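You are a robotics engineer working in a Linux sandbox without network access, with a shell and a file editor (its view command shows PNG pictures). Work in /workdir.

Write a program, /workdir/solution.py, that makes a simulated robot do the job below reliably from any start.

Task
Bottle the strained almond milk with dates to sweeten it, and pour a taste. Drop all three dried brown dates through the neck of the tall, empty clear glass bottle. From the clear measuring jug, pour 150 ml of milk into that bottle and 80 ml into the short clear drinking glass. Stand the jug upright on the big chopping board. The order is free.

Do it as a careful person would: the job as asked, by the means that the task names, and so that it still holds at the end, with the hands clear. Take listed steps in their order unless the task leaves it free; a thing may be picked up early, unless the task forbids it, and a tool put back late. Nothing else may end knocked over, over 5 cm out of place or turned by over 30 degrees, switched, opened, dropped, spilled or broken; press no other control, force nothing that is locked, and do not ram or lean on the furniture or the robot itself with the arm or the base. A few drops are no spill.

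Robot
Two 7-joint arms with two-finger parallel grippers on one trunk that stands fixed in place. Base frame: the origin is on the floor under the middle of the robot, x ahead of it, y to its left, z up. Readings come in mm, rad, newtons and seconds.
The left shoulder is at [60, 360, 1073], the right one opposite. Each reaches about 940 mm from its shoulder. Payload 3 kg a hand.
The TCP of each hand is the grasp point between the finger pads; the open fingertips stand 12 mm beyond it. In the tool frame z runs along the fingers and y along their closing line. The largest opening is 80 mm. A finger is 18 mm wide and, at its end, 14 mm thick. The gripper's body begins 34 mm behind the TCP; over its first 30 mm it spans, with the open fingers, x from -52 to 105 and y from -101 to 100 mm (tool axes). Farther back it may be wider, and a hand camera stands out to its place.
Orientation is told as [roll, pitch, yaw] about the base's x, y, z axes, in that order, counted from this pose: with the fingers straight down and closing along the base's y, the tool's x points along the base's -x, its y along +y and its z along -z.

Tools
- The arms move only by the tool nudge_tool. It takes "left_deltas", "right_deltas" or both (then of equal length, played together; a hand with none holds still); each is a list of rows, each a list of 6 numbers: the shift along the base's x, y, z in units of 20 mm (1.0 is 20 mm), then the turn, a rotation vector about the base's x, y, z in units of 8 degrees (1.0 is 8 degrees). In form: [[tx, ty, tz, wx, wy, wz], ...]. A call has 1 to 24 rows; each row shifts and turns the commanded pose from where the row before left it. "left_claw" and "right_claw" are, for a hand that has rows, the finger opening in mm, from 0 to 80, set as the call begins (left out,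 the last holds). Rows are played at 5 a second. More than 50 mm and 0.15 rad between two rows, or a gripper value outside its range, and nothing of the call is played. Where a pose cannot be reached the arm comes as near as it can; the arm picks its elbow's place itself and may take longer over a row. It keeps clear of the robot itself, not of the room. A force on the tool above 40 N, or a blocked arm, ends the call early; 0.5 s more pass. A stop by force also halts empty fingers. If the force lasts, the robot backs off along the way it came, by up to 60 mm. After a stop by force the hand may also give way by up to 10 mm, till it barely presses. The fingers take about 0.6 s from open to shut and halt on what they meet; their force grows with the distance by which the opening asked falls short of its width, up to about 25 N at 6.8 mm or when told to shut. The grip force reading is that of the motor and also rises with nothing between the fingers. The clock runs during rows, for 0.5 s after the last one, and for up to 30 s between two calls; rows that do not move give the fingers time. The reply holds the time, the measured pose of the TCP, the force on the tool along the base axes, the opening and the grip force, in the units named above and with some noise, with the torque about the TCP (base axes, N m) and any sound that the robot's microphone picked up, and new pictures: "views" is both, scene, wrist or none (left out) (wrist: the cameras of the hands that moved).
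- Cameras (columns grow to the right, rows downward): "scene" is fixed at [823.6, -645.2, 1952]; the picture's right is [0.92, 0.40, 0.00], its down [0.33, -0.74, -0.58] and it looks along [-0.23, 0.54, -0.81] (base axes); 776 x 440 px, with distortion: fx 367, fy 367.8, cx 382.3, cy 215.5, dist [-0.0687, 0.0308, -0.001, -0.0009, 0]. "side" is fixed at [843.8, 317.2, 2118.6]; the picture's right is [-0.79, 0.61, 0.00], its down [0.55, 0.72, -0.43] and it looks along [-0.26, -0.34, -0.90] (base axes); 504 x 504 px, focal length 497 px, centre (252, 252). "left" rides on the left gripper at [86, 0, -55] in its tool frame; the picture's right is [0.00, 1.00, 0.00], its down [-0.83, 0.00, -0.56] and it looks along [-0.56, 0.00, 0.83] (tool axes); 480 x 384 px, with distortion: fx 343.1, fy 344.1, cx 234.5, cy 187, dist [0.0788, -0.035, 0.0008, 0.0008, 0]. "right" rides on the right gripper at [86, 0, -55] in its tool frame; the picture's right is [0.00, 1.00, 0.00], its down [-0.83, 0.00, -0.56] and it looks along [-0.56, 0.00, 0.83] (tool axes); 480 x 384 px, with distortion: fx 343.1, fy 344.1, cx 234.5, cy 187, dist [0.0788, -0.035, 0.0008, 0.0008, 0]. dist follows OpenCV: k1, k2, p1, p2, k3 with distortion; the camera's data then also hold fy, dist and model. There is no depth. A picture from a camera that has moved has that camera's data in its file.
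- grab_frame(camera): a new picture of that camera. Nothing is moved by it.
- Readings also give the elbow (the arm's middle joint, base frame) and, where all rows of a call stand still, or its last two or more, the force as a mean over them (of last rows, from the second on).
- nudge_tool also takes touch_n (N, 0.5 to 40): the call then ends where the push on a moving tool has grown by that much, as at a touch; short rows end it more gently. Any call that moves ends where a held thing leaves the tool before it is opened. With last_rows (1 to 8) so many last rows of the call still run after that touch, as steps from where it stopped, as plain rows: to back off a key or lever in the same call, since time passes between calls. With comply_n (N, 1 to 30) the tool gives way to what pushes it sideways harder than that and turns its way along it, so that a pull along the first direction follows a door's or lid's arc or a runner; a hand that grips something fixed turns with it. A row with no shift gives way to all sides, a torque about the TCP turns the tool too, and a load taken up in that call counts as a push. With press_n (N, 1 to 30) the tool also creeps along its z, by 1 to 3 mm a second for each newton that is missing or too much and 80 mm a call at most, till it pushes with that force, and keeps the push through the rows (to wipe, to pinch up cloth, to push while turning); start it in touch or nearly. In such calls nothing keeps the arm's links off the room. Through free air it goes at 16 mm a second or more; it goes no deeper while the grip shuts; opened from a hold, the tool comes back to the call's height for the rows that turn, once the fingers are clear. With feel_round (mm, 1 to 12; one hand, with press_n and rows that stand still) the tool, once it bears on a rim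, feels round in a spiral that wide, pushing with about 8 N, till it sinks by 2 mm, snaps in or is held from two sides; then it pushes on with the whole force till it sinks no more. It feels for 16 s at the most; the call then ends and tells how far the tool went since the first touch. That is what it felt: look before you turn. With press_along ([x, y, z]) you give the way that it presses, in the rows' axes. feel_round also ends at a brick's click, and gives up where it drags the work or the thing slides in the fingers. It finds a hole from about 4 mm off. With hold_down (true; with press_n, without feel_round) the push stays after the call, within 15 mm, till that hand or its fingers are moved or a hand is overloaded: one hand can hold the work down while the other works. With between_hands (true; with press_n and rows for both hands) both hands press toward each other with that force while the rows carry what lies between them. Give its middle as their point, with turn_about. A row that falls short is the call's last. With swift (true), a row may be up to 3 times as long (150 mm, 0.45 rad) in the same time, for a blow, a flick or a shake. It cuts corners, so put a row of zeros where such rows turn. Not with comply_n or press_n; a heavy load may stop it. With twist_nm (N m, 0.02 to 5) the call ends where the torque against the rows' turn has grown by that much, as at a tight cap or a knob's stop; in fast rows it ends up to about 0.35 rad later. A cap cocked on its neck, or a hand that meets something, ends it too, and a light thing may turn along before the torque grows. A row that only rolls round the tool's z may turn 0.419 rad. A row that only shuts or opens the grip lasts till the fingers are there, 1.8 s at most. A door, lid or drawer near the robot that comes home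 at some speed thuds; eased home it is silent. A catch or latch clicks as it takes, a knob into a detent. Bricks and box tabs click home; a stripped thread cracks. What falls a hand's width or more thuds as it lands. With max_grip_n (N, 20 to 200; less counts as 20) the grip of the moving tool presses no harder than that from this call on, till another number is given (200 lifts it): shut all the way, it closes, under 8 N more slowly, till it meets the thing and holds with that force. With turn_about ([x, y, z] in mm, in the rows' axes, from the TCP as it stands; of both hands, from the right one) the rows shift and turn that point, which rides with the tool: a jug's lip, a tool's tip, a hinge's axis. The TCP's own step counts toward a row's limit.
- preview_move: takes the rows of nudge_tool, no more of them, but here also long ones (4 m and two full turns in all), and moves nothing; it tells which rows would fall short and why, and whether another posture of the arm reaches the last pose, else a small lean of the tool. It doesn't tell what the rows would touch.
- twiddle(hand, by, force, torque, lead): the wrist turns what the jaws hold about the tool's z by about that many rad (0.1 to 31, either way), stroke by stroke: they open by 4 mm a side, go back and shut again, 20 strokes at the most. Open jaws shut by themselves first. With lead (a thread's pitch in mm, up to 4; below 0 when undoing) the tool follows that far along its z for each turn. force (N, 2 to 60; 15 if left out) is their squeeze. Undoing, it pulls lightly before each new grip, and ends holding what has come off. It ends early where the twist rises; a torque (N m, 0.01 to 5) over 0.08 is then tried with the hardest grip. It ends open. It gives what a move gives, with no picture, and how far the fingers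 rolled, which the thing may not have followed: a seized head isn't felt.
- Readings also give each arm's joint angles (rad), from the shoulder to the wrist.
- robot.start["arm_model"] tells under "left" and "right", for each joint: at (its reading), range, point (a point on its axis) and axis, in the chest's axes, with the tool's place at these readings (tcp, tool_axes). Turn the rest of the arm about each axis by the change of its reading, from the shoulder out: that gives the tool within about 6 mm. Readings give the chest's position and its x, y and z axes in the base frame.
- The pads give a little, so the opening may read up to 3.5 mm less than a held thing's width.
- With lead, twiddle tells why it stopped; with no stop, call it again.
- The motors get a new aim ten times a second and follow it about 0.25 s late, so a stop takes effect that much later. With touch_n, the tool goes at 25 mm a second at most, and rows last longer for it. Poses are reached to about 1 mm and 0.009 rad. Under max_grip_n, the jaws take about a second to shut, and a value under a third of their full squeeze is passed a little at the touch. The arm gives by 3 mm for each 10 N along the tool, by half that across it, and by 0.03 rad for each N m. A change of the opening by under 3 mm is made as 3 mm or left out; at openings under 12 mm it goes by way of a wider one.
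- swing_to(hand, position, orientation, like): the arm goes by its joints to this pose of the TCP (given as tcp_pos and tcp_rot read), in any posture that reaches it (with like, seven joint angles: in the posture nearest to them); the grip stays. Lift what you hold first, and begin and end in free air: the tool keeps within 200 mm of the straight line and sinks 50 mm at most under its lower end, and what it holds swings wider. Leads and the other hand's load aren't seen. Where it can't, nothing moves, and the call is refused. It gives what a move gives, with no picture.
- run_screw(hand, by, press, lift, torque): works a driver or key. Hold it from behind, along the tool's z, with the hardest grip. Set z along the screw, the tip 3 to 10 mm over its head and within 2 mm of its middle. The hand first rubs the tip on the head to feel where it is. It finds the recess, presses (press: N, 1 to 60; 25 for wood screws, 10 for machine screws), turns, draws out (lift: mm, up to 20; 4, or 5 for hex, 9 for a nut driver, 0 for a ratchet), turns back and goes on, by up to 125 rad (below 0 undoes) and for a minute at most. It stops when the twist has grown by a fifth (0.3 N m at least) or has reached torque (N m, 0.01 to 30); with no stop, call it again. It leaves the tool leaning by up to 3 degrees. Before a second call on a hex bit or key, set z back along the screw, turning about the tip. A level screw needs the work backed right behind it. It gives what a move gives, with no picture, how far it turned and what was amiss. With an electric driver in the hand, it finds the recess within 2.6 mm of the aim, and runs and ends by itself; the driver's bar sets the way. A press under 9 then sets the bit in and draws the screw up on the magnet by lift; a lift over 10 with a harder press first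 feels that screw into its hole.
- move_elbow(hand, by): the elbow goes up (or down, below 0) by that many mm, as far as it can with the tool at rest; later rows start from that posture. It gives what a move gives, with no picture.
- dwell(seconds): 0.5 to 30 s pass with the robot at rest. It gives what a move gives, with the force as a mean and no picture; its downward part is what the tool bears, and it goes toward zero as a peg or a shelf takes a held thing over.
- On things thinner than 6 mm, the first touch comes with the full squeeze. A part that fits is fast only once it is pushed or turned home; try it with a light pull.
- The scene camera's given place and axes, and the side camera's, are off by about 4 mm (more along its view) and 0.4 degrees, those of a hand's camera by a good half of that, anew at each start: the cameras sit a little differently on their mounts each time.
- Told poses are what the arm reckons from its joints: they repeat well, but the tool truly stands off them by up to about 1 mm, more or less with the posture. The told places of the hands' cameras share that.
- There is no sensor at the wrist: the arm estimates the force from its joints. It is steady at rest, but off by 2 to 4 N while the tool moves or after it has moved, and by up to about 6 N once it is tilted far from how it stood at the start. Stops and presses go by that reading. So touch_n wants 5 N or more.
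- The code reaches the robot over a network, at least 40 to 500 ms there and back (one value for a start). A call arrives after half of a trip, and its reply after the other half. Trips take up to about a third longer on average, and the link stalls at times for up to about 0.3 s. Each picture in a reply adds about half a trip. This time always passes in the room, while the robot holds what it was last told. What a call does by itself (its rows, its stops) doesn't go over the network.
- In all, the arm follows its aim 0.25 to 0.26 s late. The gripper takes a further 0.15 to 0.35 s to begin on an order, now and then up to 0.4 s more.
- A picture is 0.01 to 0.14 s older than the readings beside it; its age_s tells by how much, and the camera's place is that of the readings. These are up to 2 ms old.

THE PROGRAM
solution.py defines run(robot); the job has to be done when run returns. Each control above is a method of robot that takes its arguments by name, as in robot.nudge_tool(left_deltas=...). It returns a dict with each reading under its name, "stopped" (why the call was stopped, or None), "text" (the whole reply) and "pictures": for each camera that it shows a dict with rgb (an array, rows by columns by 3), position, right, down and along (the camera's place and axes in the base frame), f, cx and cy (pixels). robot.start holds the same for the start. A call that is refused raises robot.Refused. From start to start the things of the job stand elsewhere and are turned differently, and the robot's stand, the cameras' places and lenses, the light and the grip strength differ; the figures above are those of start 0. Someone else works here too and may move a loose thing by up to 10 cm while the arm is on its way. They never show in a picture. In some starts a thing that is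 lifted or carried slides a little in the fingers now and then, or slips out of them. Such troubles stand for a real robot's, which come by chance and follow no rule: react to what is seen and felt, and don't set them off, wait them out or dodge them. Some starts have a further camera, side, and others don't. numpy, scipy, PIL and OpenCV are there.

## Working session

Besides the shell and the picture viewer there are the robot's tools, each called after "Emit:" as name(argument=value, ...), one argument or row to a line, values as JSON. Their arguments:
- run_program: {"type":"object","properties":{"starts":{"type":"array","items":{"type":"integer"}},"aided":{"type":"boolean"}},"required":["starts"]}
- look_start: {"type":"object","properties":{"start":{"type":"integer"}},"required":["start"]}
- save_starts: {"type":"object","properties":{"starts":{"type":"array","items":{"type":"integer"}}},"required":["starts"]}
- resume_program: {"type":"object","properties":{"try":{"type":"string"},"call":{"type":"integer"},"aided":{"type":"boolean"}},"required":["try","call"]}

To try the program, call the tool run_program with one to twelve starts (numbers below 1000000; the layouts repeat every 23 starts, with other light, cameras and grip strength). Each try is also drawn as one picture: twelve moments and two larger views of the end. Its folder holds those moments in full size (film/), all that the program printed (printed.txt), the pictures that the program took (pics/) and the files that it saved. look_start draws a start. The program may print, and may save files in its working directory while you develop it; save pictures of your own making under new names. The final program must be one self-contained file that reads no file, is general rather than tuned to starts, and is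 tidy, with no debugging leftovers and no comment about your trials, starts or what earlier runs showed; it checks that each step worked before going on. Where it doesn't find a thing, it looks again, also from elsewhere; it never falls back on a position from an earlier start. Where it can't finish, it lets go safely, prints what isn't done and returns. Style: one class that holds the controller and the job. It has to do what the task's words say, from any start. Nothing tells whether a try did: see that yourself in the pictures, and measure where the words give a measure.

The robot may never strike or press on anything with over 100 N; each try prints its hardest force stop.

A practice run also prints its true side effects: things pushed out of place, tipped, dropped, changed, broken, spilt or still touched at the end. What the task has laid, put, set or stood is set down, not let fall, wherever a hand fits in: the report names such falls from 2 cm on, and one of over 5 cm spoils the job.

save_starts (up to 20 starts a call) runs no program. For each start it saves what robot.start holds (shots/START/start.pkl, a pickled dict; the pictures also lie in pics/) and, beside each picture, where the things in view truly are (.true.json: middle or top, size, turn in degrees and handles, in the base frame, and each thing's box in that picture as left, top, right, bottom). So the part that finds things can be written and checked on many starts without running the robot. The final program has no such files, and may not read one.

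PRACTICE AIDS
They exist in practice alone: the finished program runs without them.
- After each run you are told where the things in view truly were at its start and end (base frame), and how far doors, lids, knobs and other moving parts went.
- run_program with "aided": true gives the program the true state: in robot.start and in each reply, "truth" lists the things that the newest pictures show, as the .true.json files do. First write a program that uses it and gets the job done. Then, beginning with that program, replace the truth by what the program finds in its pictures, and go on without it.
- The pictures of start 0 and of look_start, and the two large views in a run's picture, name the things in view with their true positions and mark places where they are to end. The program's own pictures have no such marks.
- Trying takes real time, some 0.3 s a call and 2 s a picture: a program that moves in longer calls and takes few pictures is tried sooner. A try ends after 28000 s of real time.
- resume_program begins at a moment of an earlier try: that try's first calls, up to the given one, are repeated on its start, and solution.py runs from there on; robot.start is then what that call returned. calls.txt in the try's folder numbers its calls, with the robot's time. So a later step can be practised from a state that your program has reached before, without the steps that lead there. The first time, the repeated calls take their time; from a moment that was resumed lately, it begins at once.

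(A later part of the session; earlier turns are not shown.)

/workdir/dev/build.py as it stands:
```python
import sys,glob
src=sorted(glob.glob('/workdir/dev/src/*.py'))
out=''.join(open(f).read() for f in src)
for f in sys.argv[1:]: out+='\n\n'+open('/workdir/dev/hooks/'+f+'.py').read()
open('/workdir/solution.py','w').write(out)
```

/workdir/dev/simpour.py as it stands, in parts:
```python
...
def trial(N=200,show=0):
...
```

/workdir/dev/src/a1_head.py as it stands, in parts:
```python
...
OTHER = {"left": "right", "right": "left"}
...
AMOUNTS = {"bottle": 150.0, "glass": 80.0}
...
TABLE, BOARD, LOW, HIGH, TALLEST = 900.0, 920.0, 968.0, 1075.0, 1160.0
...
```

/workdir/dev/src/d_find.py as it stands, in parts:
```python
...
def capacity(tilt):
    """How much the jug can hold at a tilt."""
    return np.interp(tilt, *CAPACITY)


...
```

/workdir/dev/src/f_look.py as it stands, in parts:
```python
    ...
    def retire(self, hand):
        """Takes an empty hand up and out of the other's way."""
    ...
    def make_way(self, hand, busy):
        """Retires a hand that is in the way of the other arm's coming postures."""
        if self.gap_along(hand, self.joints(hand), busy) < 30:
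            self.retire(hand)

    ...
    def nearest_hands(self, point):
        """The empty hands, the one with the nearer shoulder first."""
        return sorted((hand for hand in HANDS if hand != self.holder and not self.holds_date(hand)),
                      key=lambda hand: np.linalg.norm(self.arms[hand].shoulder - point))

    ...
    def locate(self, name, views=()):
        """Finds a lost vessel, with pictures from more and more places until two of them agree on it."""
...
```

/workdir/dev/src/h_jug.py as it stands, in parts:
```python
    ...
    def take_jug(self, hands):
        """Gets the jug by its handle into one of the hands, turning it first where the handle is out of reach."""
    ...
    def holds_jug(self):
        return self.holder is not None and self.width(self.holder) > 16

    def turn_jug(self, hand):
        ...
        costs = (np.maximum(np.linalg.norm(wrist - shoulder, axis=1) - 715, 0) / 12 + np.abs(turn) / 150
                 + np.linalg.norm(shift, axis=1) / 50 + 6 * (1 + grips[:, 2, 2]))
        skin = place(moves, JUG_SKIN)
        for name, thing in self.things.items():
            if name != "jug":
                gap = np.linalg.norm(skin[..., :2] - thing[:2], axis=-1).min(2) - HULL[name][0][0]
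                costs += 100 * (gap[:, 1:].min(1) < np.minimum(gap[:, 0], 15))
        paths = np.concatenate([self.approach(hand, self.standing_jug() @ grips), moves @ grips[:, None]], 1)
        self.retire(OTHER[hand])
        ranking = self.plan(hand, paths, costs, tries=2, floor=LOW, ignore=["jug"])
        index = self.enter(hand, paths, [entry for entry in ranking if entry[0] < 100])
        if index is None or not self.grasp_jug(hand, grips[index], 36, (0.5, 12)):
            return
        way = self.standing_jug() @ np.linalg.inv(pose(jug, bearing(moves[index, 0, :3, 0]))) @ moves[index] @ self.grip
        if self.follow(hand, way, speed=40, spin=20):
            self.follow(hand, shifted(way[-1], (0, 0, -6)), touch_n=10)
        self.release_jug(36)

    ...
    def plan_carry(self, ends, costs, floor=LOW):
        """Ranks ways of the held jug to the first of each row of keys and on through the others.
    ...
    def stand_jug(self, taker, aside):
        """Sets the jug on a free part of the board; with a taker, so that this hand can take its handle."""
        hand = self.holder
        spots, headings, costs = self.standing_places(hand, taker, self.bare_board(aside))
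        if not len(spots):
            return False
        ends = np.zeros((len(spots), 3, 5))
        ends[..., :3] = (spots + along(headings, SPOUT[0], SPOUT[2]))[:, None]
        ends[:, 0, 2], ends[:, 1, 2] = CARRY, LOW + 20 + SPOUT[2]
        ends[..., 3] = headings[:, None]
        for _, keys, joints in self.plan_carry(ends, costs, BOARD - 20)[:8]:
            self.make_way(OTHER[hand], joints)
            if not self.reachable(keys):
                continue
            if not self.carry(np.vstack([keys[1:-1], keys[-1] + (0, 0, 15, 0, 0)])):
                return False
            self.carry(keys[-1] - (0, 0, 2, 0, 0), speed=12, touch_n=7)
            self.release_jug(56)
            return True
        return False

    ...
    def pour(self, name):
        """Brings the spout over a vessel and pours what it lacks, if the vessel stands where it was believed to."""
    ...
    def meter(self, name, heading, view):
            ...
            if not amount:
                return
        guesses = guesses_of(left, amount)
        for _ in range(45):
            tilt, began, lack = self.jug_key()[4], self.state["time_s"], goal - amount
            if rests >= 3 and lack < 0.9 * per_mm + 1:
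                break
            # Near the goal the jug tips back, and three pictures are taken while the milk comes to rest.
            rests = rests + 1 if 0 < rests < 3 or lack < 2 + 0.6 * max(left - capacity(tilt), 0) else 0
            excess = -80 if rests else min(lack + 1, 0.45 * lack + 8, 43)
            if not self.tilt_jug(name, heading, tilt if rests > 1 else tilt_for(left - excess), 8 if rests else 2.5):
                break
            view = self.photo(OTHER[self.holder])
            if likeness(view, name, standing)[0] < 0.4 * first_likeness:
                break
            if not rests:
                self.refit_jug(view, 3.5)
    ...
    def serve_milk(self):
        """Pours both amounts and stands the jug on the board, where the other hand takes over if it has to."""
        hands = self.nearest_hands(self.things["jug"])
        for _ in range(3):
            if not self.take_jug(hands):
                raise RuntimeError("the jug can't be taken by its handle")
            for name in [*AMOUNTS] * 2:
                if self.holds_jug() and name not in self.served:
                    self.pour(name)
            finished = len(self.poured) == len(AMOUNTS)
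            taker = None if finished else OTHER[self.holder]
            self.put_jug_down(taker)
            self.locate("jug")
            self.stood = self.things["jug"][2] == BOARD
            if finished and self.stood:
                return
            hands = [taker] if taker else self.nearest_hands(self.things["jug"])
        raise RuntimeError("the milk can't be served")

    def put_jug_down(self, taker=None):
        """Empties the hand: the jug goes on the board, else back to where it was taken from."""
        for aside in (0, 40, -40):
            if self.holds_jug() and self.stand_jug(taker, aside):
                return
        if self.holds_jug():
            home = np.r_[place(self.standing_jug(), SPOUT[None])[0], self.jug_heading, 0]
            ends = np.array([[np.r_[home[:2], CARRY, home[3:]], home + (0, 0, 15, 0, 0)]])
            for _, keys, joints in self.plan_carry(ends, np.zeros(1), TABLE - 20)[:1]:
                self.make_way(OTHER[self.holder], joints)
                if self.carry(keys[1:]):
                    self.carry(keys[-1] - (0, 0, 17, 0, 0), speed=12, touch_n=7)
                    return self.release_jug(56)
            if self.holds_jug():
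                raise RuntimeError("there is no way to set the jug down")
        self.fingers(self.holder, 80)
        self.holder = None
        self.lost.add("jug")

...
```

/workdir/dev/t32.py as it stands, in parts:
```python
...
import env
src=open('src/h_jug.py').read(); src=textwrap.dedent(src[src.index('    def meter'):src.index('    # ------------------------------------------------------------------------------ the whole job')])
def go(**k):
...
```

```bash
cd /workdir/dev; cat src/c_vision.py src/d_find.py
```

```text
# ---------------------------------------------------------------------------------- pictures

def view_of(picture, mount=(0, 0, 0)):
    """A picture with its camera, which sits off its told place by mount (in its own axes).

    Its edges tell, for each pixel, the doubled direction of the gradient and how clear that is.
    """
    axes = np.array([picture["right"], picture["down"], picture["along"]], float)
    image = np.asarray(picture["rgb"], np.float32)[..., :3]
    smooth = cv2.GaussianBlur(np.sqrt(image + 25), (0, 0), 0.7)
    across, down = (cv2.Sobel(smooth, -1, *order) for order in ((1, 0), (0, 1)))
    tensor = np.dstack([(across ** 2 - down ** 2).sum(2), 2 * (across * down).sum(2), (across ** 2 + down ** 2).sum(2)])
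    tensor = cv2.GaussianBlur(tensor, (0, 0), 0.9)
    edges = tensor[..., :2] / (tensor[..., 2:] + 4 * np.percentile(tensor[..., 2], 35) + 0.15)
    return SimpleNamespace(image=image, edges={0: edges}, axes=axes, eye=picture["position"] + np.dot(mount, axes),
                           focal=(picture["f"], picture.get("fy", picture["f"])),
                           centre=(picture["cx"], picture["cy"]), dist=picture.get("dist", [0] * 5))


def project(view, points):
    """The pixels (column, row) of points; what is behind the camera lands outside the picture."""
    x, y, z = np.moveaxis(((points - view.eye) @ view.axes.T).astype(np.float32), -1, 0)
    z = np.maximum(z, 1e-3)
    x, y = np.clip(x / z, -9, 9), np.clip(y / z, -9, 9)
    k1, k2, p1, p2, k3 = map(float, view.dist)
    square = np.minimum(x * x + y * y, 1.6)
    gain = 1 + square * (k1 + square * (k2 + square * k3)) + 2 * (p1 * y + p2 * x)
    return ((x * gain + p2 * square) * float(view.focal[0]) + float(view.centre[0]),
            (y * gain + p1 * square) * float(view.focal[1]) + float(view.centre[1]))


def sample(view, points, image=None):
    """What a picture shows at a table (rows, columns, 3) of points; zero outside it."""
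    return cv2.remap(view.image if image is None else image, *project(view, points), cv2.INTER_LINEAR)


def edge_match(view, points, tangents, blur=0):
    """For a table of points, how well the picture's edges run along the tangents, from -1 to 1."""
    if blur not in view.edges:
        view.edges[blur] = cv2.GaussianBlur(view.edges[0], (0, 0), blur)
    (column, row), (column2, row2) = project(view, points), project(view, points + tangents)
    dx, dy = column2 - column, row2 - row
    edges = cv2.remap(view.edges[blur], column, row, cv2.INTER_LINEAR)
    return (edges[..., 0] * (dy * dy - dx * dx) - 2 * edges[..., 1] * dx * dy) / (dx * dx + dy * dy + 1e-6)


def climb(score, start, steps, rounds=5):
    """The values near start with the highest score, by ever finer grids; and that score."""
    best, steps = np.array(start, float), np.array(steps, float)
    offsets = np.transpose(grid(*[[0, -1, 1, -2, 2]] * len(best)))
    for _ in range(rounds):
        trials = best + offsets * steps
        scores = score(trials)
        best, steps = trials[scores.argmax()], steps / 2
    return best, scores.max()


def mount_of(view, hand_pose, width):
    """Where a hand's camera truly sits, from the lines at which the dark pads meet the light fingers."""
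    share = np.linspace(0.1, 0.9, 12)[:, None]
    line = np.vstack([PAD[1] + share * (end - PAD[1]) for end in (PAD[0], PAD[2])]) + (0, width / 2, 0)
    light = cv2.GaussianBlur(np.log(view.image.mean(2) + 15), (0, 0), 1.0)

    def contrast(mounts, reach):
        total = 0
        for side in (1, -1):
            for step in (1, -1):
                points = place(hand_pose, (line + (0, step * reach, 0)) * (1, side, 1))
                total = total + step * sample(view, points - (mounts @ view.axes)[:, None], light)
        return np.minimum(total, 1.6).mean(1) if reach > 0.5 else total.mean(1)

    trials = np.transpose(grid(*[np.arange(-7, 7.1, 1.0)] * 2, np.arange(-10, 10.1, 2.0)))
    return climb(lambda mounts: contrast(mounts, 0.35), trials[contrast(trials, 0.9).argmax()], (0.5, 0.5, 1))


# ---------------------------------------------------------------------------------- finding things

def lines_of(name, plain):
    """Points and tangents of a vessel's fixed edges; a plain jug has neither spout nor handle."""
    curves = [along(np.linspace(0, 360, count + 1), radius, z) for radius, z, count in RINGS[name]]
    if name == "jug":
        angles = np.linspace(25, 335, 41) if plain else np.r_[-180:-36:8, -36:36:4, 36:181:8]
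        lip = np.exp(-(wrap(angles) / 15.5) ** 2) * (not plain)
        curves.append(along(angles, 58.7 + 11 * lip, 144 - 2 * lip))
        curves += [np.insert(between(HANDLE_LINE, 3), 1, y, 1) for y in (-10, 10) if not plain]
    middles = [(curve[1:] + curve[:-1]) / 2 for curve in curves]
    tangents = np.vstack([np.diff(curve, axis=0) for curve in curves])
    for ring, (_, _, count) in zip(middles, RINGS[name]):
        ring[:, :2] /= np.cos(np.pi / count)
    return np.vstack(middles), tangents / np.linalg.norm(tangents, axis=1, keepdims=True)


def outline(name, frames, eye, plain=False):
    """The edges that a vessel shows to an eye, for each of its poses: points, and tangents."""
    radius, z = between(np.array(WALLS[name], float), 16 // (len(WALLS[name]) - 1)).T
    slope = np.tile(np.gradient(radius, z), 2)
    radius, z, side = np.tile(radius, 2), np.tile(z, 2), np.repeat([1, -1], len(z))
    local = ((eye - frames[:, None, :3, 3]) @ frames[:, :3, :3])[:, 0]
    cosine = (radius + slope * (local[:, 2:] - z)) / np.linalg.norm(local[:, :2], axis=1, keepdims=True)
    angle = bearing(local)[:, None] + side * np.degrees(np.arccos(np.clip(cosine, -1, 1)))
    flanks = along(angle, radius, z), along(angle, slope, 1) * (np.abs(cosine) < 1)[..., None]
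    points, tangents = (np.concatenate([np.broadcast_to(fixed, (len(frames),) + fixed.shape), flank], 1)
                        for fixed, flank in zip(lines_of(name, plain), flanks))
    return place(frames, points), tangents @ np.swapaxes(frames[:, :3, :3], 1, 2)


def likeness(view, name, frames, blur=0, plain=False):
    """How well a picture shows the vessel at each of the poses."""
    return np.concatenate([edge_match(view, *outline(name, part, view.eye, plain), blur).mean(1)
                           for part in np.array_split(frames, len(frames) // 1500 + 1)])


def shows(view, points, margin=0):
    """Which of the points lie inside the picture."""
    (column, row), (height, width) = project(view, points), view.image.shape[:2]
    return np.maximum(np.abs(column / width - 0.5), np.abs(row / height - 0.5)) < 0.5 - margin


def peaks(values, places, apart, count):
    """The indices of the highest values whose places lie apart from each other."""
    values, chosen = values.astype(float), []
    while len(chosen) < count and np.isfinite(values).any():
        chosen.append(values.argmax())
        values[np.linalg.norm(places - places[chosen[-1]], axis=1) < apart] = -np.inf
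    return chosen


def find_vessel(views, name, spots, heading=None):
    """The best fit of an upright vessel near any of the spots: its foot, its heading and its likeness in each view."""
    def total(frames, blur, plain):
        return sum(np.maximum(likeness(view, name, frames, blur, plain), 0) ** 2 for view in views)

    def settle(spot):
        xy, score = climb(lambda rows: total(pose(at_height(rows, spot[2])), 0, True), spot[:2], (2.5, 2.5), 4)
        return np.r_[xy, spot[2]], score

    foot, _ = max(map(settle, spots[peaks(total(pose(spots), 2, True), spots, 14, 6)]), key=lambda fit: fit[1])
    if name == "jug":
        headings = np.arange(-180, 180, 3.0)
        values = total(pose(foot, headings), 1, False)
        if heading is not None:
            values *= 1 + 0.06 * (np.abs(wrap(headings - heading)) < 20)
        best, _ = climb(lambda rows: total(pose(at_height(rows, foot[2]), rows[:, 2]), 0, False),
                        np.r_[foot[:2], headings[values.argmax()]], (1, 1, 2), 4)
        foot[:2], heading = best[:2], best[2]
    return foot, heading, [likeness(view, name, pose(foot, heading or 0)[None])[0] for view in views]


def map_points(height):
    """The cells of the worktop's map, at a height."""
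    x, y = (origin + MAP_STEP * np.arange(count) for origin, count in zip(MAP_ORIGIN, MAP_SHAPE))
    return np.dstack(np.broadcast_arrays(x[:, None], y, height))


def wooden(view, tint=0.45):
    """For each cell of the map: 1 where the picture shows light wood at least this orange, -1 where it doesn't."""
    cells = map_points(BOARD)
    red, green, blue = np.moveaxis(cv2.GaussianBlur(sample(view, cells), (0, 0), 1) + 4, -1, 0)
    orange = (red > (1 + tint) * blue) & ((red > (1 + tint / 3) * green) | (red > 250)) & (red < 1.9 * green)
    light = red > 0.42 * np.percentile(view.image[..., 0], 97)
    return np.where(orange & light, 1.0, -1.0) * shows(view, cells, 0.01)


def find_board(views):
    """The pose of the board's top, and the share of it that looks like its wood."""
    votes = np.clip(sum(np.maximum(wooden(view), -0.5) for view in views), -1, 1).astype(np.float32)
    x, y = grid(*[np.linspace(-0.5, 0.5, 9)] * 2)
    border = np.maximum(np.abs(x), np.abs(y)) == 0.5

    def score(rows, margin):
        inner, outer = (at_height(np.c_[x, y] * (BOARD_SIZE + extra), 0) for extra in (-2 * margin, 2 * margin))
        points = place(pose(at_height(rows, BOARD), rows[:, 2]), np.vstack([inner, outer[border]]))
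        cells = ((points[..., :2] - MAP_ORIGIN) / MAP_STEP)[..., ::-1].astype(np.float32)
        values = cv2.remap(cv2.GaussianBlur(votes, (0, 0), margin / 3), cells, None, cv2.INTER_LINEAR)
        return values[:, :len(x)].mean(1) - 0.4 * values[:, len(x):].mean(1)

    trials = np.transpose(grid(np.arange(450, 950, 25), np.arange(-400, 400, 25), np.arange(0, 180, 6)))
    rough, _ = climb(lambda rows: score(rows, 20), trials[score(trials, 25).argmax()], (12, 12, 3), 2)
    (bx, by, yaw), quality = climb(lambda rows: score(rows, 7), rough, (6, 6, 1.5), 3)
    return pose((bx, by, BOARD), yaw), quality


def find_funnel(views):
    """The foot of the blue funnel, or None."""
    spots = map_points(TABLE)[::3, ::3].reshape(-1, 3)
    body = np.vstack([along(np.arange(0, 360, 45), radius, z) for radius, z in ((56, 6), (36, 35), (12, 65))])
    votes = 0
    for view in views:
        red, green, blue = np.moveaxis(view.image + 6, -1, 0)
        mask = ((blue > 1.35 * red) & (blue > 1.15 * green) & (blue > 40)).astype(np.float32)
        votes = votes + sample(view, spots[:, None] + body, mask).mean(1) ** 2
    return spots[votes > 0.95 * votes.max()].mean(0) if votes.max() > 0.6 else None


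def date_like(colour, step):
    """For each cell of a level picture, how much darker and redder than its ground it is; shadows are olive."""
    red, green, blue = np.moveaxis(np.log(colour + 8), -1, 0)
    size = int(34 / step) | 1
    ground = cv2.morphologyEx(cv2.blur(red, (size // 6,) * 2), cv2.MORPH_CLOSE, np.ones((size, size), np.uint8))
    olive = cv2.GaussianBlur(2 * green - red - blue, (0, 0), 0.7 / step)
    weight = np.exp(8 * np.minimum(red - ground, 0))
    usual = cv2.blur(olive * weight, (2 * size,) * 2) / cv2.blur(weight, (2 * size,) * 2)
    return np.clip((ground - red - 0.2) / 0.3, 0, 1) * np.clip((usual - olive + 0.04) / 0.2, 0, 1)


def find_dates(view, middle, reach, step):
    """Dates that lie level with a point and within reach of it, as rows of x, y, z, heading and misfit."""
    offsets = np.arange(-reach, reach, step)
    cells = middle + np.dstack(np.broadcast_arrays(offsets[:, None], offsets, 0.0))
    inside = shows(view, cells, 0.01)
    evidence = date_like(cv2.GaussianBlur(sample(view, cells), (0, 0), 0.7 / step), step)
    found = []
    for least in (0.3, 0.5, 0.7):
        mask = cv2.morphologyEx((evidence > least).astype(np.uint8), cv2.MORPH_OPEN, np.ones((3, 3), np.uint8))
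        for contour in cv2.findContours(mask, cv2.RETR_EXTERNAL, cv2.CHAIN_APPROX_NONE)[0]:
            hull = cv2.convexHull(contour)
            moments = cv2.moments(hull)
            if not 330 < moments["m00"] * step ** 2 < 1150 or not inside[contour[:, 0, 1], contour[:, 0, 0]].all():
                continue
            centre = middle + np.array([moments["m01"], moments["m10"], 0]) / moments["m00"] * step - (reach, reach, 0)
            spread = np.array([[moments["mu02"], moments["mu11"]], [moments["mu11"], moments["mu20"]]]) / moments["m00"]
            slant = (centre - view.eye)[:2] / (view.eye[2] - centre[2]) * DATE_MIDDLE
            values, vectors = np.linalg.eigh(4 * spread * step ** 2 - np.outer(slant, slant))
            width, length = 2 * np.sqrt(np.maximum(values, 1)) + step
            blob = cv2.fillConvexPoly(np.zeros(mask.shape, np.uint8), hull, 1)
            near, far = (cv2.dilate(blob, np.ones((int(gap / step) | 1,) * 2, np.uint8)) for gap in (7, 20))
            misfit = (((length - 39) / 5) ** 2 + ((width - 19) / 3.5) ** 2 + ((1 - mask[blob > 0].mean()) / 0.2) ** 2
                      + (evidence[far > near].mean() / 0.1) ** 2)
            found.append(np.r_[centre, bearing(vectors[:, 1]), misfit])
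    found = np.reshape(found, (-1, 5))
    found = found[found[:, 4] < 7]
    return found[peaks(-found[:, 4], found[:, :2], 14, 9)]


def slid(rows):
    """The jug's pose in its former frame after it has slid forward and upward and turned in the fingers."""
    return pose(HANDLE + np.insert(rows[:, :2], 1, 0, 1), pitch=rows[:, 2]) @ pose(-HANDLE)


def find_held_jug(views, jug):
    """The change of pose (see slid) that fits the pictures of the held jug best, and its likeness."""
    def score(rows, blur=0):
        return (sum(likeness(view, "jug", jug @ slid(rows), blur) for view in views)
                - 0.0012 * (rows[:, :2] ** 2).sum(1) - 0.0002 * rows[:, 2] ** 2)

    trials = np.transpose(grid([0, -3, 3], [0, -3, 3], np.arange(-22, 22.1, 1.0)))
    return climb(score, trials[score(trials, 1).argmax()], (1, 1, 0.5), 3)


# ---------------------------------------------------------------------------------- measuring milk

HEIGHTS = np.arange(-6, 75, 0.25)


def walls_of(view, name, foot):
    """The log colours of a vessel's near and far wall, by HEIGHTS and in 15 upright strips."""
    angles = bearing(view.eye - foot) + np.linspace(-55, 55, 75)
    walls = [sample(view, foot + along(angles + turn, INSIDE[name][0], HEIGHTS[:, None])) for turn in (0, 180)]
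    return np.log(np.reshape(walls, (2, len(HEIGHTS), 15, 5, 3)) + 8).mean(3)


def trace(gain, stiffness):
    """The smooth line through the strips (columns) that gathers the most gain, as a row for each strip."""
    rows = np.arange(len(gain))
    bend = stiffness * np.abs(np.subtract.outer(rows, rows) / 4) ** 1.3
    totals = [gain[:, 0]]
    for strip in gain.T[1:]:
        totals.append(strip + (totals[-1] - bend).max(1))
    line = [totals[-1].argmax()]
    for total in totals[-2::-1]:
        line.append((total - bend[line[-1]]).argmax())
    return np.array(line[::-1])


def milk_floor(walls, empty, expected):
    """For each strip, the height at which milk rests on its dark shadow; None where no such edge has appeared."""
    light, light_empty = (ndimage.gaussian_filter(w[0].mean(2), (2, 0.7)) for w in (walls, empty))
    step, step_empty = (np.roll(ndimage.minimum_filter1d(w, 13, axis=0), -10, 0) - np.roll(w, 4, 0)
                        for w in (light, light_empty))
    gain = np.where(np.abs(HEIGHTS[:, None] - expected) < 8, step - np.maximum(step_empty, 0), -1)
    line = trace(gain, 0.1)
    if np.median(gain[line, np.arange(len(line))]) < 0.15:
        return None
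    offset = np.abs(HEIGHTS[:, None] - HEIGHTS[line])
    rise = ndimage.gaussian_filter1d(light, 2.2, axis=0, order=1) * (offset < 2.2)
    weights = np.maximum(rise - 0.6 * rise.max(0), 0) + 1e-9 * (offset == 0)
    return HEIGHTS @ weights / weights.sum(0)


def level_edges(walls):
    """How plainly the colour changes with the height, from 0 to 1."""
    change = 4 * ndimage.gaussian_filter(walls, (0, 4, 0.9, 0), order=(0, 1, 0, 0))
    grey = change.mean(3, keepdims=True)
    strength = np.sqrt(grey[..., 0] ** 2 + 8 * ((change - grey) ** 2).mean(3))
    return strength / (strength + 0.015)


def milk_depth(walls, empty, floor, most):
    """From the milk's floor to the first edge above it, which may be wavy; None where that edge isn't plain and new."""
    depths = np.arange(2, most, 0.25)
    near, far, new = (np.transpose([np.interp(low + depths, HEIGHTS, strip) for low, strip in zip(floor, wall.T)])
                      for wall in (*level_edges(walls), level_edges(walls - empty)[0]))
    near *= np.maximum.accumulate(np.diff(near, axis=0, prepend=1) > 0)
    below = np.maximum.accumulate(np.vstack([np.zeros((16, len(floor))), near]))[:len(near)]
    line = trace(near - 0.6 * below + 0.5 * ndimage.maximum_filter1d(np.median(far, 1), 17)[:, None], 0.05)
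    return depths[line].mean() if np.median(np.minimum(near, new)[line, np.arange(len(line))]) > 0.45 else None


def risen(before, after, foot, volume):
    """How far the milk in the bottle has risen between two pictures from one place."""
    first, second = (level_edges(walls_of(view, "bottle", foot)) ** 3 for view in (before, after))
    _, floor, per_mm = INSIDE["bottle"]
    near = np.abs(HEIGHTS - floor - volume / per_mm) < 10
    shifts = np.arange(-12, 13)
    return shifts[np.argmax([(first * np.roll(second, -shift, 1))[:, near].sum() for shift in shifts])] / 4


def capacity(tilt):
    """How much the jug can hold at a tilt."""
    return np.interp(tilt, *CAPACITY)


def tilt_for(volume):
    """The tilt at which the jug can just hold a volume."""
    return np.interp(volume, CAPACITY[1, ::-1], CAPACITY[0, ::-1])


def guesses_of(likely, poured):
    """Guesses of how much the jug has left, each with how much it has poured and how badly it fits the pictures."""
    left = np.arange(likely + 120, 0, -1)
    return SimpleNamespace(left=left, poured=np.full(len(left), poured), misfit=1e-4 * np.abs(left - likely))


def drain(guesses, tilt, seconds):
    """For each guess, lets the milk that stands above the spout's lip run for a time."""
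    above = np.maximum(guesses.left - capacity(tilt), 0)
    flow = above * (1 - (1 + 0.1 * seconds * above ** (1 / 3)) ** -3)
    guesses.left, guesses.poured = guesses.left - flow, guesses.poured + flow


def weigh(guesses, depth, per_mm, weight):
    """Charges each guess with how far it is off a depth that was seen; a thin layer looks thicker, or not at all."""
    expected = guesses.poured / per_mm
    if depth:
        error = np.abs(np.maximum(expected, 5.5) - depth) + 2 * (guesses.poured < 1)
    else:
        error = np.maximum(expected - 2, 0)
    guesses.misfit = 0.65 * guesses.misfit + weight * np.minimum(error, 5)
```

```bash
cd /workdir/dev; cp -r src src_ctx6; python3 - <<'E'
import re
p='src/h_jug.py'; s=open(p).read()
old=s[s.index('        hands = self.nearest_hands(self.things["jug"])\n        for _ in range(3):'):s.index('    def put_jug_down')]
new='''        taker = None
        for _ in range(5):
            if not self.take_jug([taker, OTHER[taker]] if taker else self.nearest_hands(self.things["jug"])):
                raise RuntimeError("the jug can't be taken by its handle")
            for name in [*AMOUNTS] * 2:
                if self.holds_jug() and name not in self.served:
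                    self.pour(name)
            finished = len(self.poured) == len(AMOUNTS)
            taker = OTHER[self.holder] if self.holds_jug() and not finished else None
            self.put_jug_down(taker)
            self.locate("jug")
            self.stood = self.things["jug"][2] == BOARD
            if finished and self.stood:
                return
        raise RuntimeError("the milk can't be served")

'''
s=s.replace(old,new)
s=s.replace('''        for _, keys, joints in self.plan_carry(ends, costs, BOARD - 20)[:8]:
            self.make_way(OTHER[hand], joints)
''','''        self.retire(OTHER[hand])
        for _, keys, _ in self.plan_carry(ends, costs, BOARD - 20)[:8]:
''')
s=s.replace('lack < 2 + 0.6 * max(left - capacity(tilt), 0)','lack < 0.8 * per_mm + 0.6 * max(left - capacity(tilt), 0)')
open(p,'w').write(s)
E
diff src_ctx6/h_jug.py src/h_jug.py; cat simpour.py | head -70; cat fakeall.sh
```

```text
171,172c171,172
<         for _, keys, joints in self.plan_carry(ends, costs, BOARD - 20)[:8]:
<             self.make_way(OTHER[hand], joints)
---
>         self.retire(OTHER[hand])
>         for _, keys, _ in self.plan_carry(ends, costs, BOARD - 20)[:8]:
339c339
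<             rests = rests + 1 if 0 < rests < 3 or lack < 2 + 0.6 * max(left - capacity(tilt), 0) else 0
---
>             rests = rests + 1 if 0 < rests < 3 or lack < 0.8 * per_mm + 0.6 * max(left - capacity(tilt), 0) else 0
365,367c365,367
<         hands = self.nearest_hands(self.things["jug"])
<         for _ in range(3):
<             if not self.take_jug(hands):
---
>         taker = None
>         for _ in range(5):
>             if not self.take_jug([taker, OTHER[taker]] if taker else self.nearest_hands(self.things["jug"])):
373c373
<             taker = None if finished else OTHER[self.holder]
---
>             taker = OTHER[self.holder] if self.holds_jug() and not finished else None
379d378
<             hands = [taker] if taker else self.nearest_hands(self.things["jug"])
from env import *
import env; env.walls_of=lambda *a: 1; env.likeness=lambda *a: [.6]
class Sim(Job):
    def holds_jug(s): return True
    def __init__(s,seed):
        r=s.r=np.random.default_rng(seed); s.holder='left'; s.poured={}; s.served=set(); s.things={"bottle":np.zeros(3),"glass":np.zeros(3)}; s.most_milk=FULLEST; s.state={'time_s':0.}; s.robot=s
        s.V=r.uniform(270,330); s.k=r.uniform(.18,.5); s.trip=r.uniform(.05,.6); s.scale=r.uniform(.9,1.08); s.off=r.normal(0,.9); s.dead=r.uniform(0,5); s.n=0; s.flowing=False; s.peak=0; s.log=[]
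    def begin(s,name):
        s.name=name; s.P=0; s.hist=[(s.state['time_s']-9,0)]; s.off+=s.r.normal(0,.7); s.tilt=s.real=s.dry_tilt(); s.n=0; s.peak=0; s.tops=0; s.back=False; s.thr=s.r.uniform(1,8 if name=='bottle' else 12); s.bias=s.r.normal(0,.5); s.t=s.t0=s.state['time_s']
    def adv(s,dt,goal=None):
        n=max(int(dt/.05),1); a=s.real
        for i in range(n):
            if goal is not None: s.real=a+(goal-a)*(i+1)/n
            E=s.V-capacity(60+(s.real-60)*s.scale+s.off); s.flowing=E>(.5 if s.flowing else s.dead)
            q=s.k*E**1.33*dt/n if s.flowing else 0; q=min(q,s.V); s.peak=max(s.peak,q*n/dt); s.V-=q; s.P+=q; s.t+=dt/n; s.hist.append((s.t,s.P))
    def jug_key(s): return np.r_[0,0,0,0,s.tilt]
    def pour_key(s,n,h,t): return t
    def carry(s,t,speed,spin):
        if t<s.tilt-2: s.back=True
        elif s.back and t>s.tilt+1: s.tops+=1; s.back=False
        s.adv(s.trip/2+.25); s.adv(np.ceil(5*abs(t-s.tilt)/spin)*.2,t); s.adv(.25); s.tilt=t; s.state={'time_s':s.t}; s.adv(s.trip/2); return True
    def dwell(s,seconds): s.adv(s.trip/2+seconds); st={'time_s':s.t}; s.adv(s.trip/2); return st
    def photo(s,h): s.adv(s.trip/2); s.seen=np.interp(s.t-.3,*np.transpose(s.hist)); s.still=s.seen-np.interp(s.t-.9,*np.transpose(s.hist))<1; s.adv(s.trip+.2); s.n+=1
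    def refit_jug(s,*a): pass
    def read_depth(s,name,v,e,most):
        d=s.seen/INSIDE[name][2]
        if s.seen<s.thr: r=0
        else: r=min(most,max(d,5.5)+(s.r.normal(0,.25) if s.still else s.bias+s.r.normal(0,2.5 if s.r.random()<.1 else .8)))
        s.log.append('%.1f:%.0f/%.0f'%(s.tilt,s.seen,r*INSIDE[name][2])); return r
def trial(N=200,show=0):
    R={'bottle':[],'glass':[]}
    for seed in range(N):
        s=Sim(seed)
        for name in R:
            s.log=[]; s.begin(name); s.meter(name,0,None); s.adv(1); R[name].append((s.P-AMOUNTS[name],s.n,s.t-s.t0,s.tops,s.peak,name in s.served))
            if seed<show: print(name,round(s.P),' '.join(s.log))
    for name,r in R.items():
        r=np.array(r); print(name,'err',np.percentile(r[:,0],[0,2,16,50,84,98,100]).round(1),'cycles',r[:,1].mean().round(1),r[:,1].max(),'time',r[:,2].mean().round(1),'tops',r[:,3].mean(),'peak',np.percentile(r[:,4],[50,100]).round(0),'served',r[:,5].mean())
if __name__=='__main__': trial(200,5)
export OMP_NUM_THREADS=1; cd /workdir; (python3 dev/fake.py $(seq 0 2 22) > /tmp/f0.txt 2>&1 & python3 dev/fake.py $(seq 1 2 22) > /tmp/f1.txt 2>&1; wait); cat /tmp/f0.txt /tmp/f1.txt | sort -n | cut -c1-260
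```

```bash
cd /workdir/dev; python3 build.py; python3 -c "
import simpour; simpour.trial(200,0)"; python3 build.py log stub2 trace; bash fakeall.sh | cut -c1-170; python3 build.py log trace
```

```text
bottle err [-7.1 -5.  -3.4 -1.3  1.6  6.4 13.7] cycles 15.9 21.0 time 33.8 tops 0.255 peak [23. 31.] served 1.0
glass err [-3.9 -3.4 -2.5 -1.1  0.5  4.2  5. ] cycles 11.0 18.0 time 24.9 tops 0.28 peak [20. 28.] served 1.0
0 147 79 cpu 6 sim 208 drops 3 noroute 0 notarr 0 take:True | bring bottle:-150 | pour bottle:None | bring glass:-45 | pour glass:None | stand:True
Done: the dates and about 145 ml are in the bottle, about 77 ml in the glass, and the jug stands on the board.
Done: the dates and about 145 ml are in the bottle, about 78 ml in the glass, and the jug stands on the board.
Done: the dates and about 145 ml are in the bottle, about 80 ml in the glass, and the jug stands on the board.
Done: the dates and about 146 ml are in the bottle, about 77 ml in the glass, and the jug stands on the board.
Done: the dates and about 146 ml are in the bottle, about 79 ml in the glass, and the jug stands on the board.
Done: the dates and about 146 ml are in the bottle, about 79 ml in the glass, and the jug stands on the board.
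Done: the dates and about 147 ml are in the bottle, about 77 ml in the glass, and the jug stands on the board.
Done: the dates and about 147 ml are in the bottle, about 77 ml in the glass, and the jug stands on the board.
Done: the dates and about 147 ml are in the bottle, about 78 ml in the glass, and the jug stands on the board.
Done: the dates and about 147 ml are in the bottle, about 78 ml in the glass, and the jug stands on the board.
Done: the dates and about 147 ml are in the bottle, about 78 ml in the glass, and the jug stands on the board.
Done: the dates and about 147 ml are in the bottle, about 79 ml in the glass, and the jug stands on the board.
Done: the dates and about 148 ml are in the bottle, about 77 ml in the glass, and the jug stands on the board.
Done: the dates and about 148 ml are in the bottle, about 77 ml in the glass, and the jug stands on the board.
Done: the dates and about 148 ml are in the bottle, about 77 ml in the glass, and the jug stands on the board.
Done: the dates and about 148 ml are in the bottle, about 78 ml in the glass, and the jug stands on the board.
Done: the dates and about 148 ml are in the bottle, about 79 ml in the glass, and the jug stands on the board.
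Done: the dates and about 148 ml are in the bottle, about 80 ml in the glass, and the jug stands on the board.
Done: the dates and about 149 ml are in the bottle, about 77 ml in the glass, and the jug stands on the board.
Done: the dates and about 149 ml are in the bottle, about 79 ml in the glass, and the jug stands on the board.
Done: the dates and about 149 ml are in the bottle, about 80 ml in the glass, and the jug stands on the board.
Done: the dates and about 150 ml are in the bottle, about 79 ml in the glass, and the jug stands on the board.
Done: the dates and about 150 ml are in the bottle, about 80 ml in the glass, and the jug stands on the board.
1 146 75 cpu 6 sim 195 drops 3 noroute 0 notarr 0 take:True | bring bottle:-135 | pour bottle:None | bring glass:-45 | pour glass:None | stand:True
2 143 79 cpu 5 sim 209 drops 3 noroute 0 notarr 0 take:True | bring bottle:-135 | pour bottle:None | bring glass:-150 | pour glass:None | stand:True
3 148 77 cpu 6 sim 203 drops 3 noroute 0 notarr 0 take:True | bring bottle:-150 | pour bottle:None | bring glass:-45 | pour glass:None | stand:True
4 142 79 cpu 5 sim 208 drops 3 noroute 0 notarr 0 take:True | bring bottle:-135 | pour bottle:None | bring glass:-150 | pour glass:None | stand:True
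5 144 78 cpu 6 sim 231 drops 3 noroute 0 notarr 0 take:True | bring bottle:None | pour bottle:None | bring glass:-30 | pour glass:None | bring bottle:None | pour bottle:N
6 148 77 cpu 4 sim 207 drops 3 noroute 0 notarr 0 take:True | bring bottle:-120 | pour bottle:None | bring glass:-165 | pour glass:None | stand:True
7 145 78 cpu 5 sim 201 drops 3 noroute 0 notarr 0 take:True | bring bottle:-135 | pour bottle:None | bring glass:-45 | pour glass:None | stand:True
8 149 79 cpu 6 sim 207 drops 3 noroute 0 notarr 0 take:True | bring bottle:-150 | pour bottle:None | bring glass:-45 | pour glass:None | stand:True
9 149 76 cpu 6 sim 207 drops 3 noroute 0 notarr 0 take:True | bring bottle:-135 | pour bottle:None | bring glass:-45 | pour glass:None | stand:True
10 148 79 cpu 6 sim 204 drops 3 noroute 0 notarr 0 take:True | bring bottle:-150 | pour bottle:None | bring glass:-60 | pour glass:None | stand:True
11 148 78 cpu 6 sim 202 drops 3 noroute 0 notarr 0 take:True | bring bottle:-135 | pour bottle:None | bring glass:-45 | pour glass:None | stand:True
12 148 79 cpu 6 sim 224 drops 3 noroute 0 notarr 0 turn left:None | take:True | bring bottle:-135 | pour bottle:None | bring glass:-75 | pour glass:None | stand:True
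13 149 77 cpu 6 sim 207 drops 3 noroute 0 notarr 0 take:True | bring bottle:-150 | pour bottle:None | bring glass:-60 | pour glass:None | stand:True
14 148 78 cpu 6 sim 236 drops 3 noroute 0 notarr 0 turn left:None | take:True | bring bottle:-150 | pour bottle:None | bring glass:-90 | pour glass:None | stand:True
15 148 77 cpu 6 sim 234 drops 3 noroute 0 notarr 1 turn left:None | take:True | bring bottle:-105 | pour bottle:None | bring glass:-75 | pour glass:None | stand:True
16 148 79 cpu 6 sim 208 drops 3 noroute 0 notarr 0 take:True | bring bottle:-135 | pour bottle:None | bring glass:-60 | pour glass:None | stand:True
17 146 79 cpu 5 sim 229 drops 3 noroute 0 notarr 0 turn left:None | take:True | bring bottle:-135 | pour bottle:None | bring glass:-45 | pour glass:None | stand:True
18 148 79 cpu 5 sim 216 drops 3 noroute 0 notarr 0 take:True | bring bottle:-135 | pour bottle:None | bring glass:15 | pour glass:None | stand:True
19 143 79 cpu 6 sim 197 drops 3 noroute 0 notarr 0 take:True | bring bottle:-150 | pour bottle:None | bring glass:-45 | pour glass:None | stand:True
20 149 78 cpu 6 sim 190 drops 3 noroute 0 notarr 0 take:True | bring bottle:-105 | pour bottle:None | bring glass:-45 | pour glass:None | stand:True
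21 144 76 cpu 6 sim 199 drops 3 noroute 0 notarr 0 take:True | bring bottle:-150 | pour bottle:None | bring glass:-60 | pour glass:None | stand:True
22 149 79 cpu 6 sim 242 drops 3 noroute 0 notarr 0 turn left:None | take:True | bring bottle:-150 | pour bottle:None | bring glass:-150 | pour glass:None | stand:True
```

```bash
cd /workdir
python3 -c "import ast;ast.parse(open('solution.py').read())"; grep -c "class Spy" solution.py
```

```text
1
```

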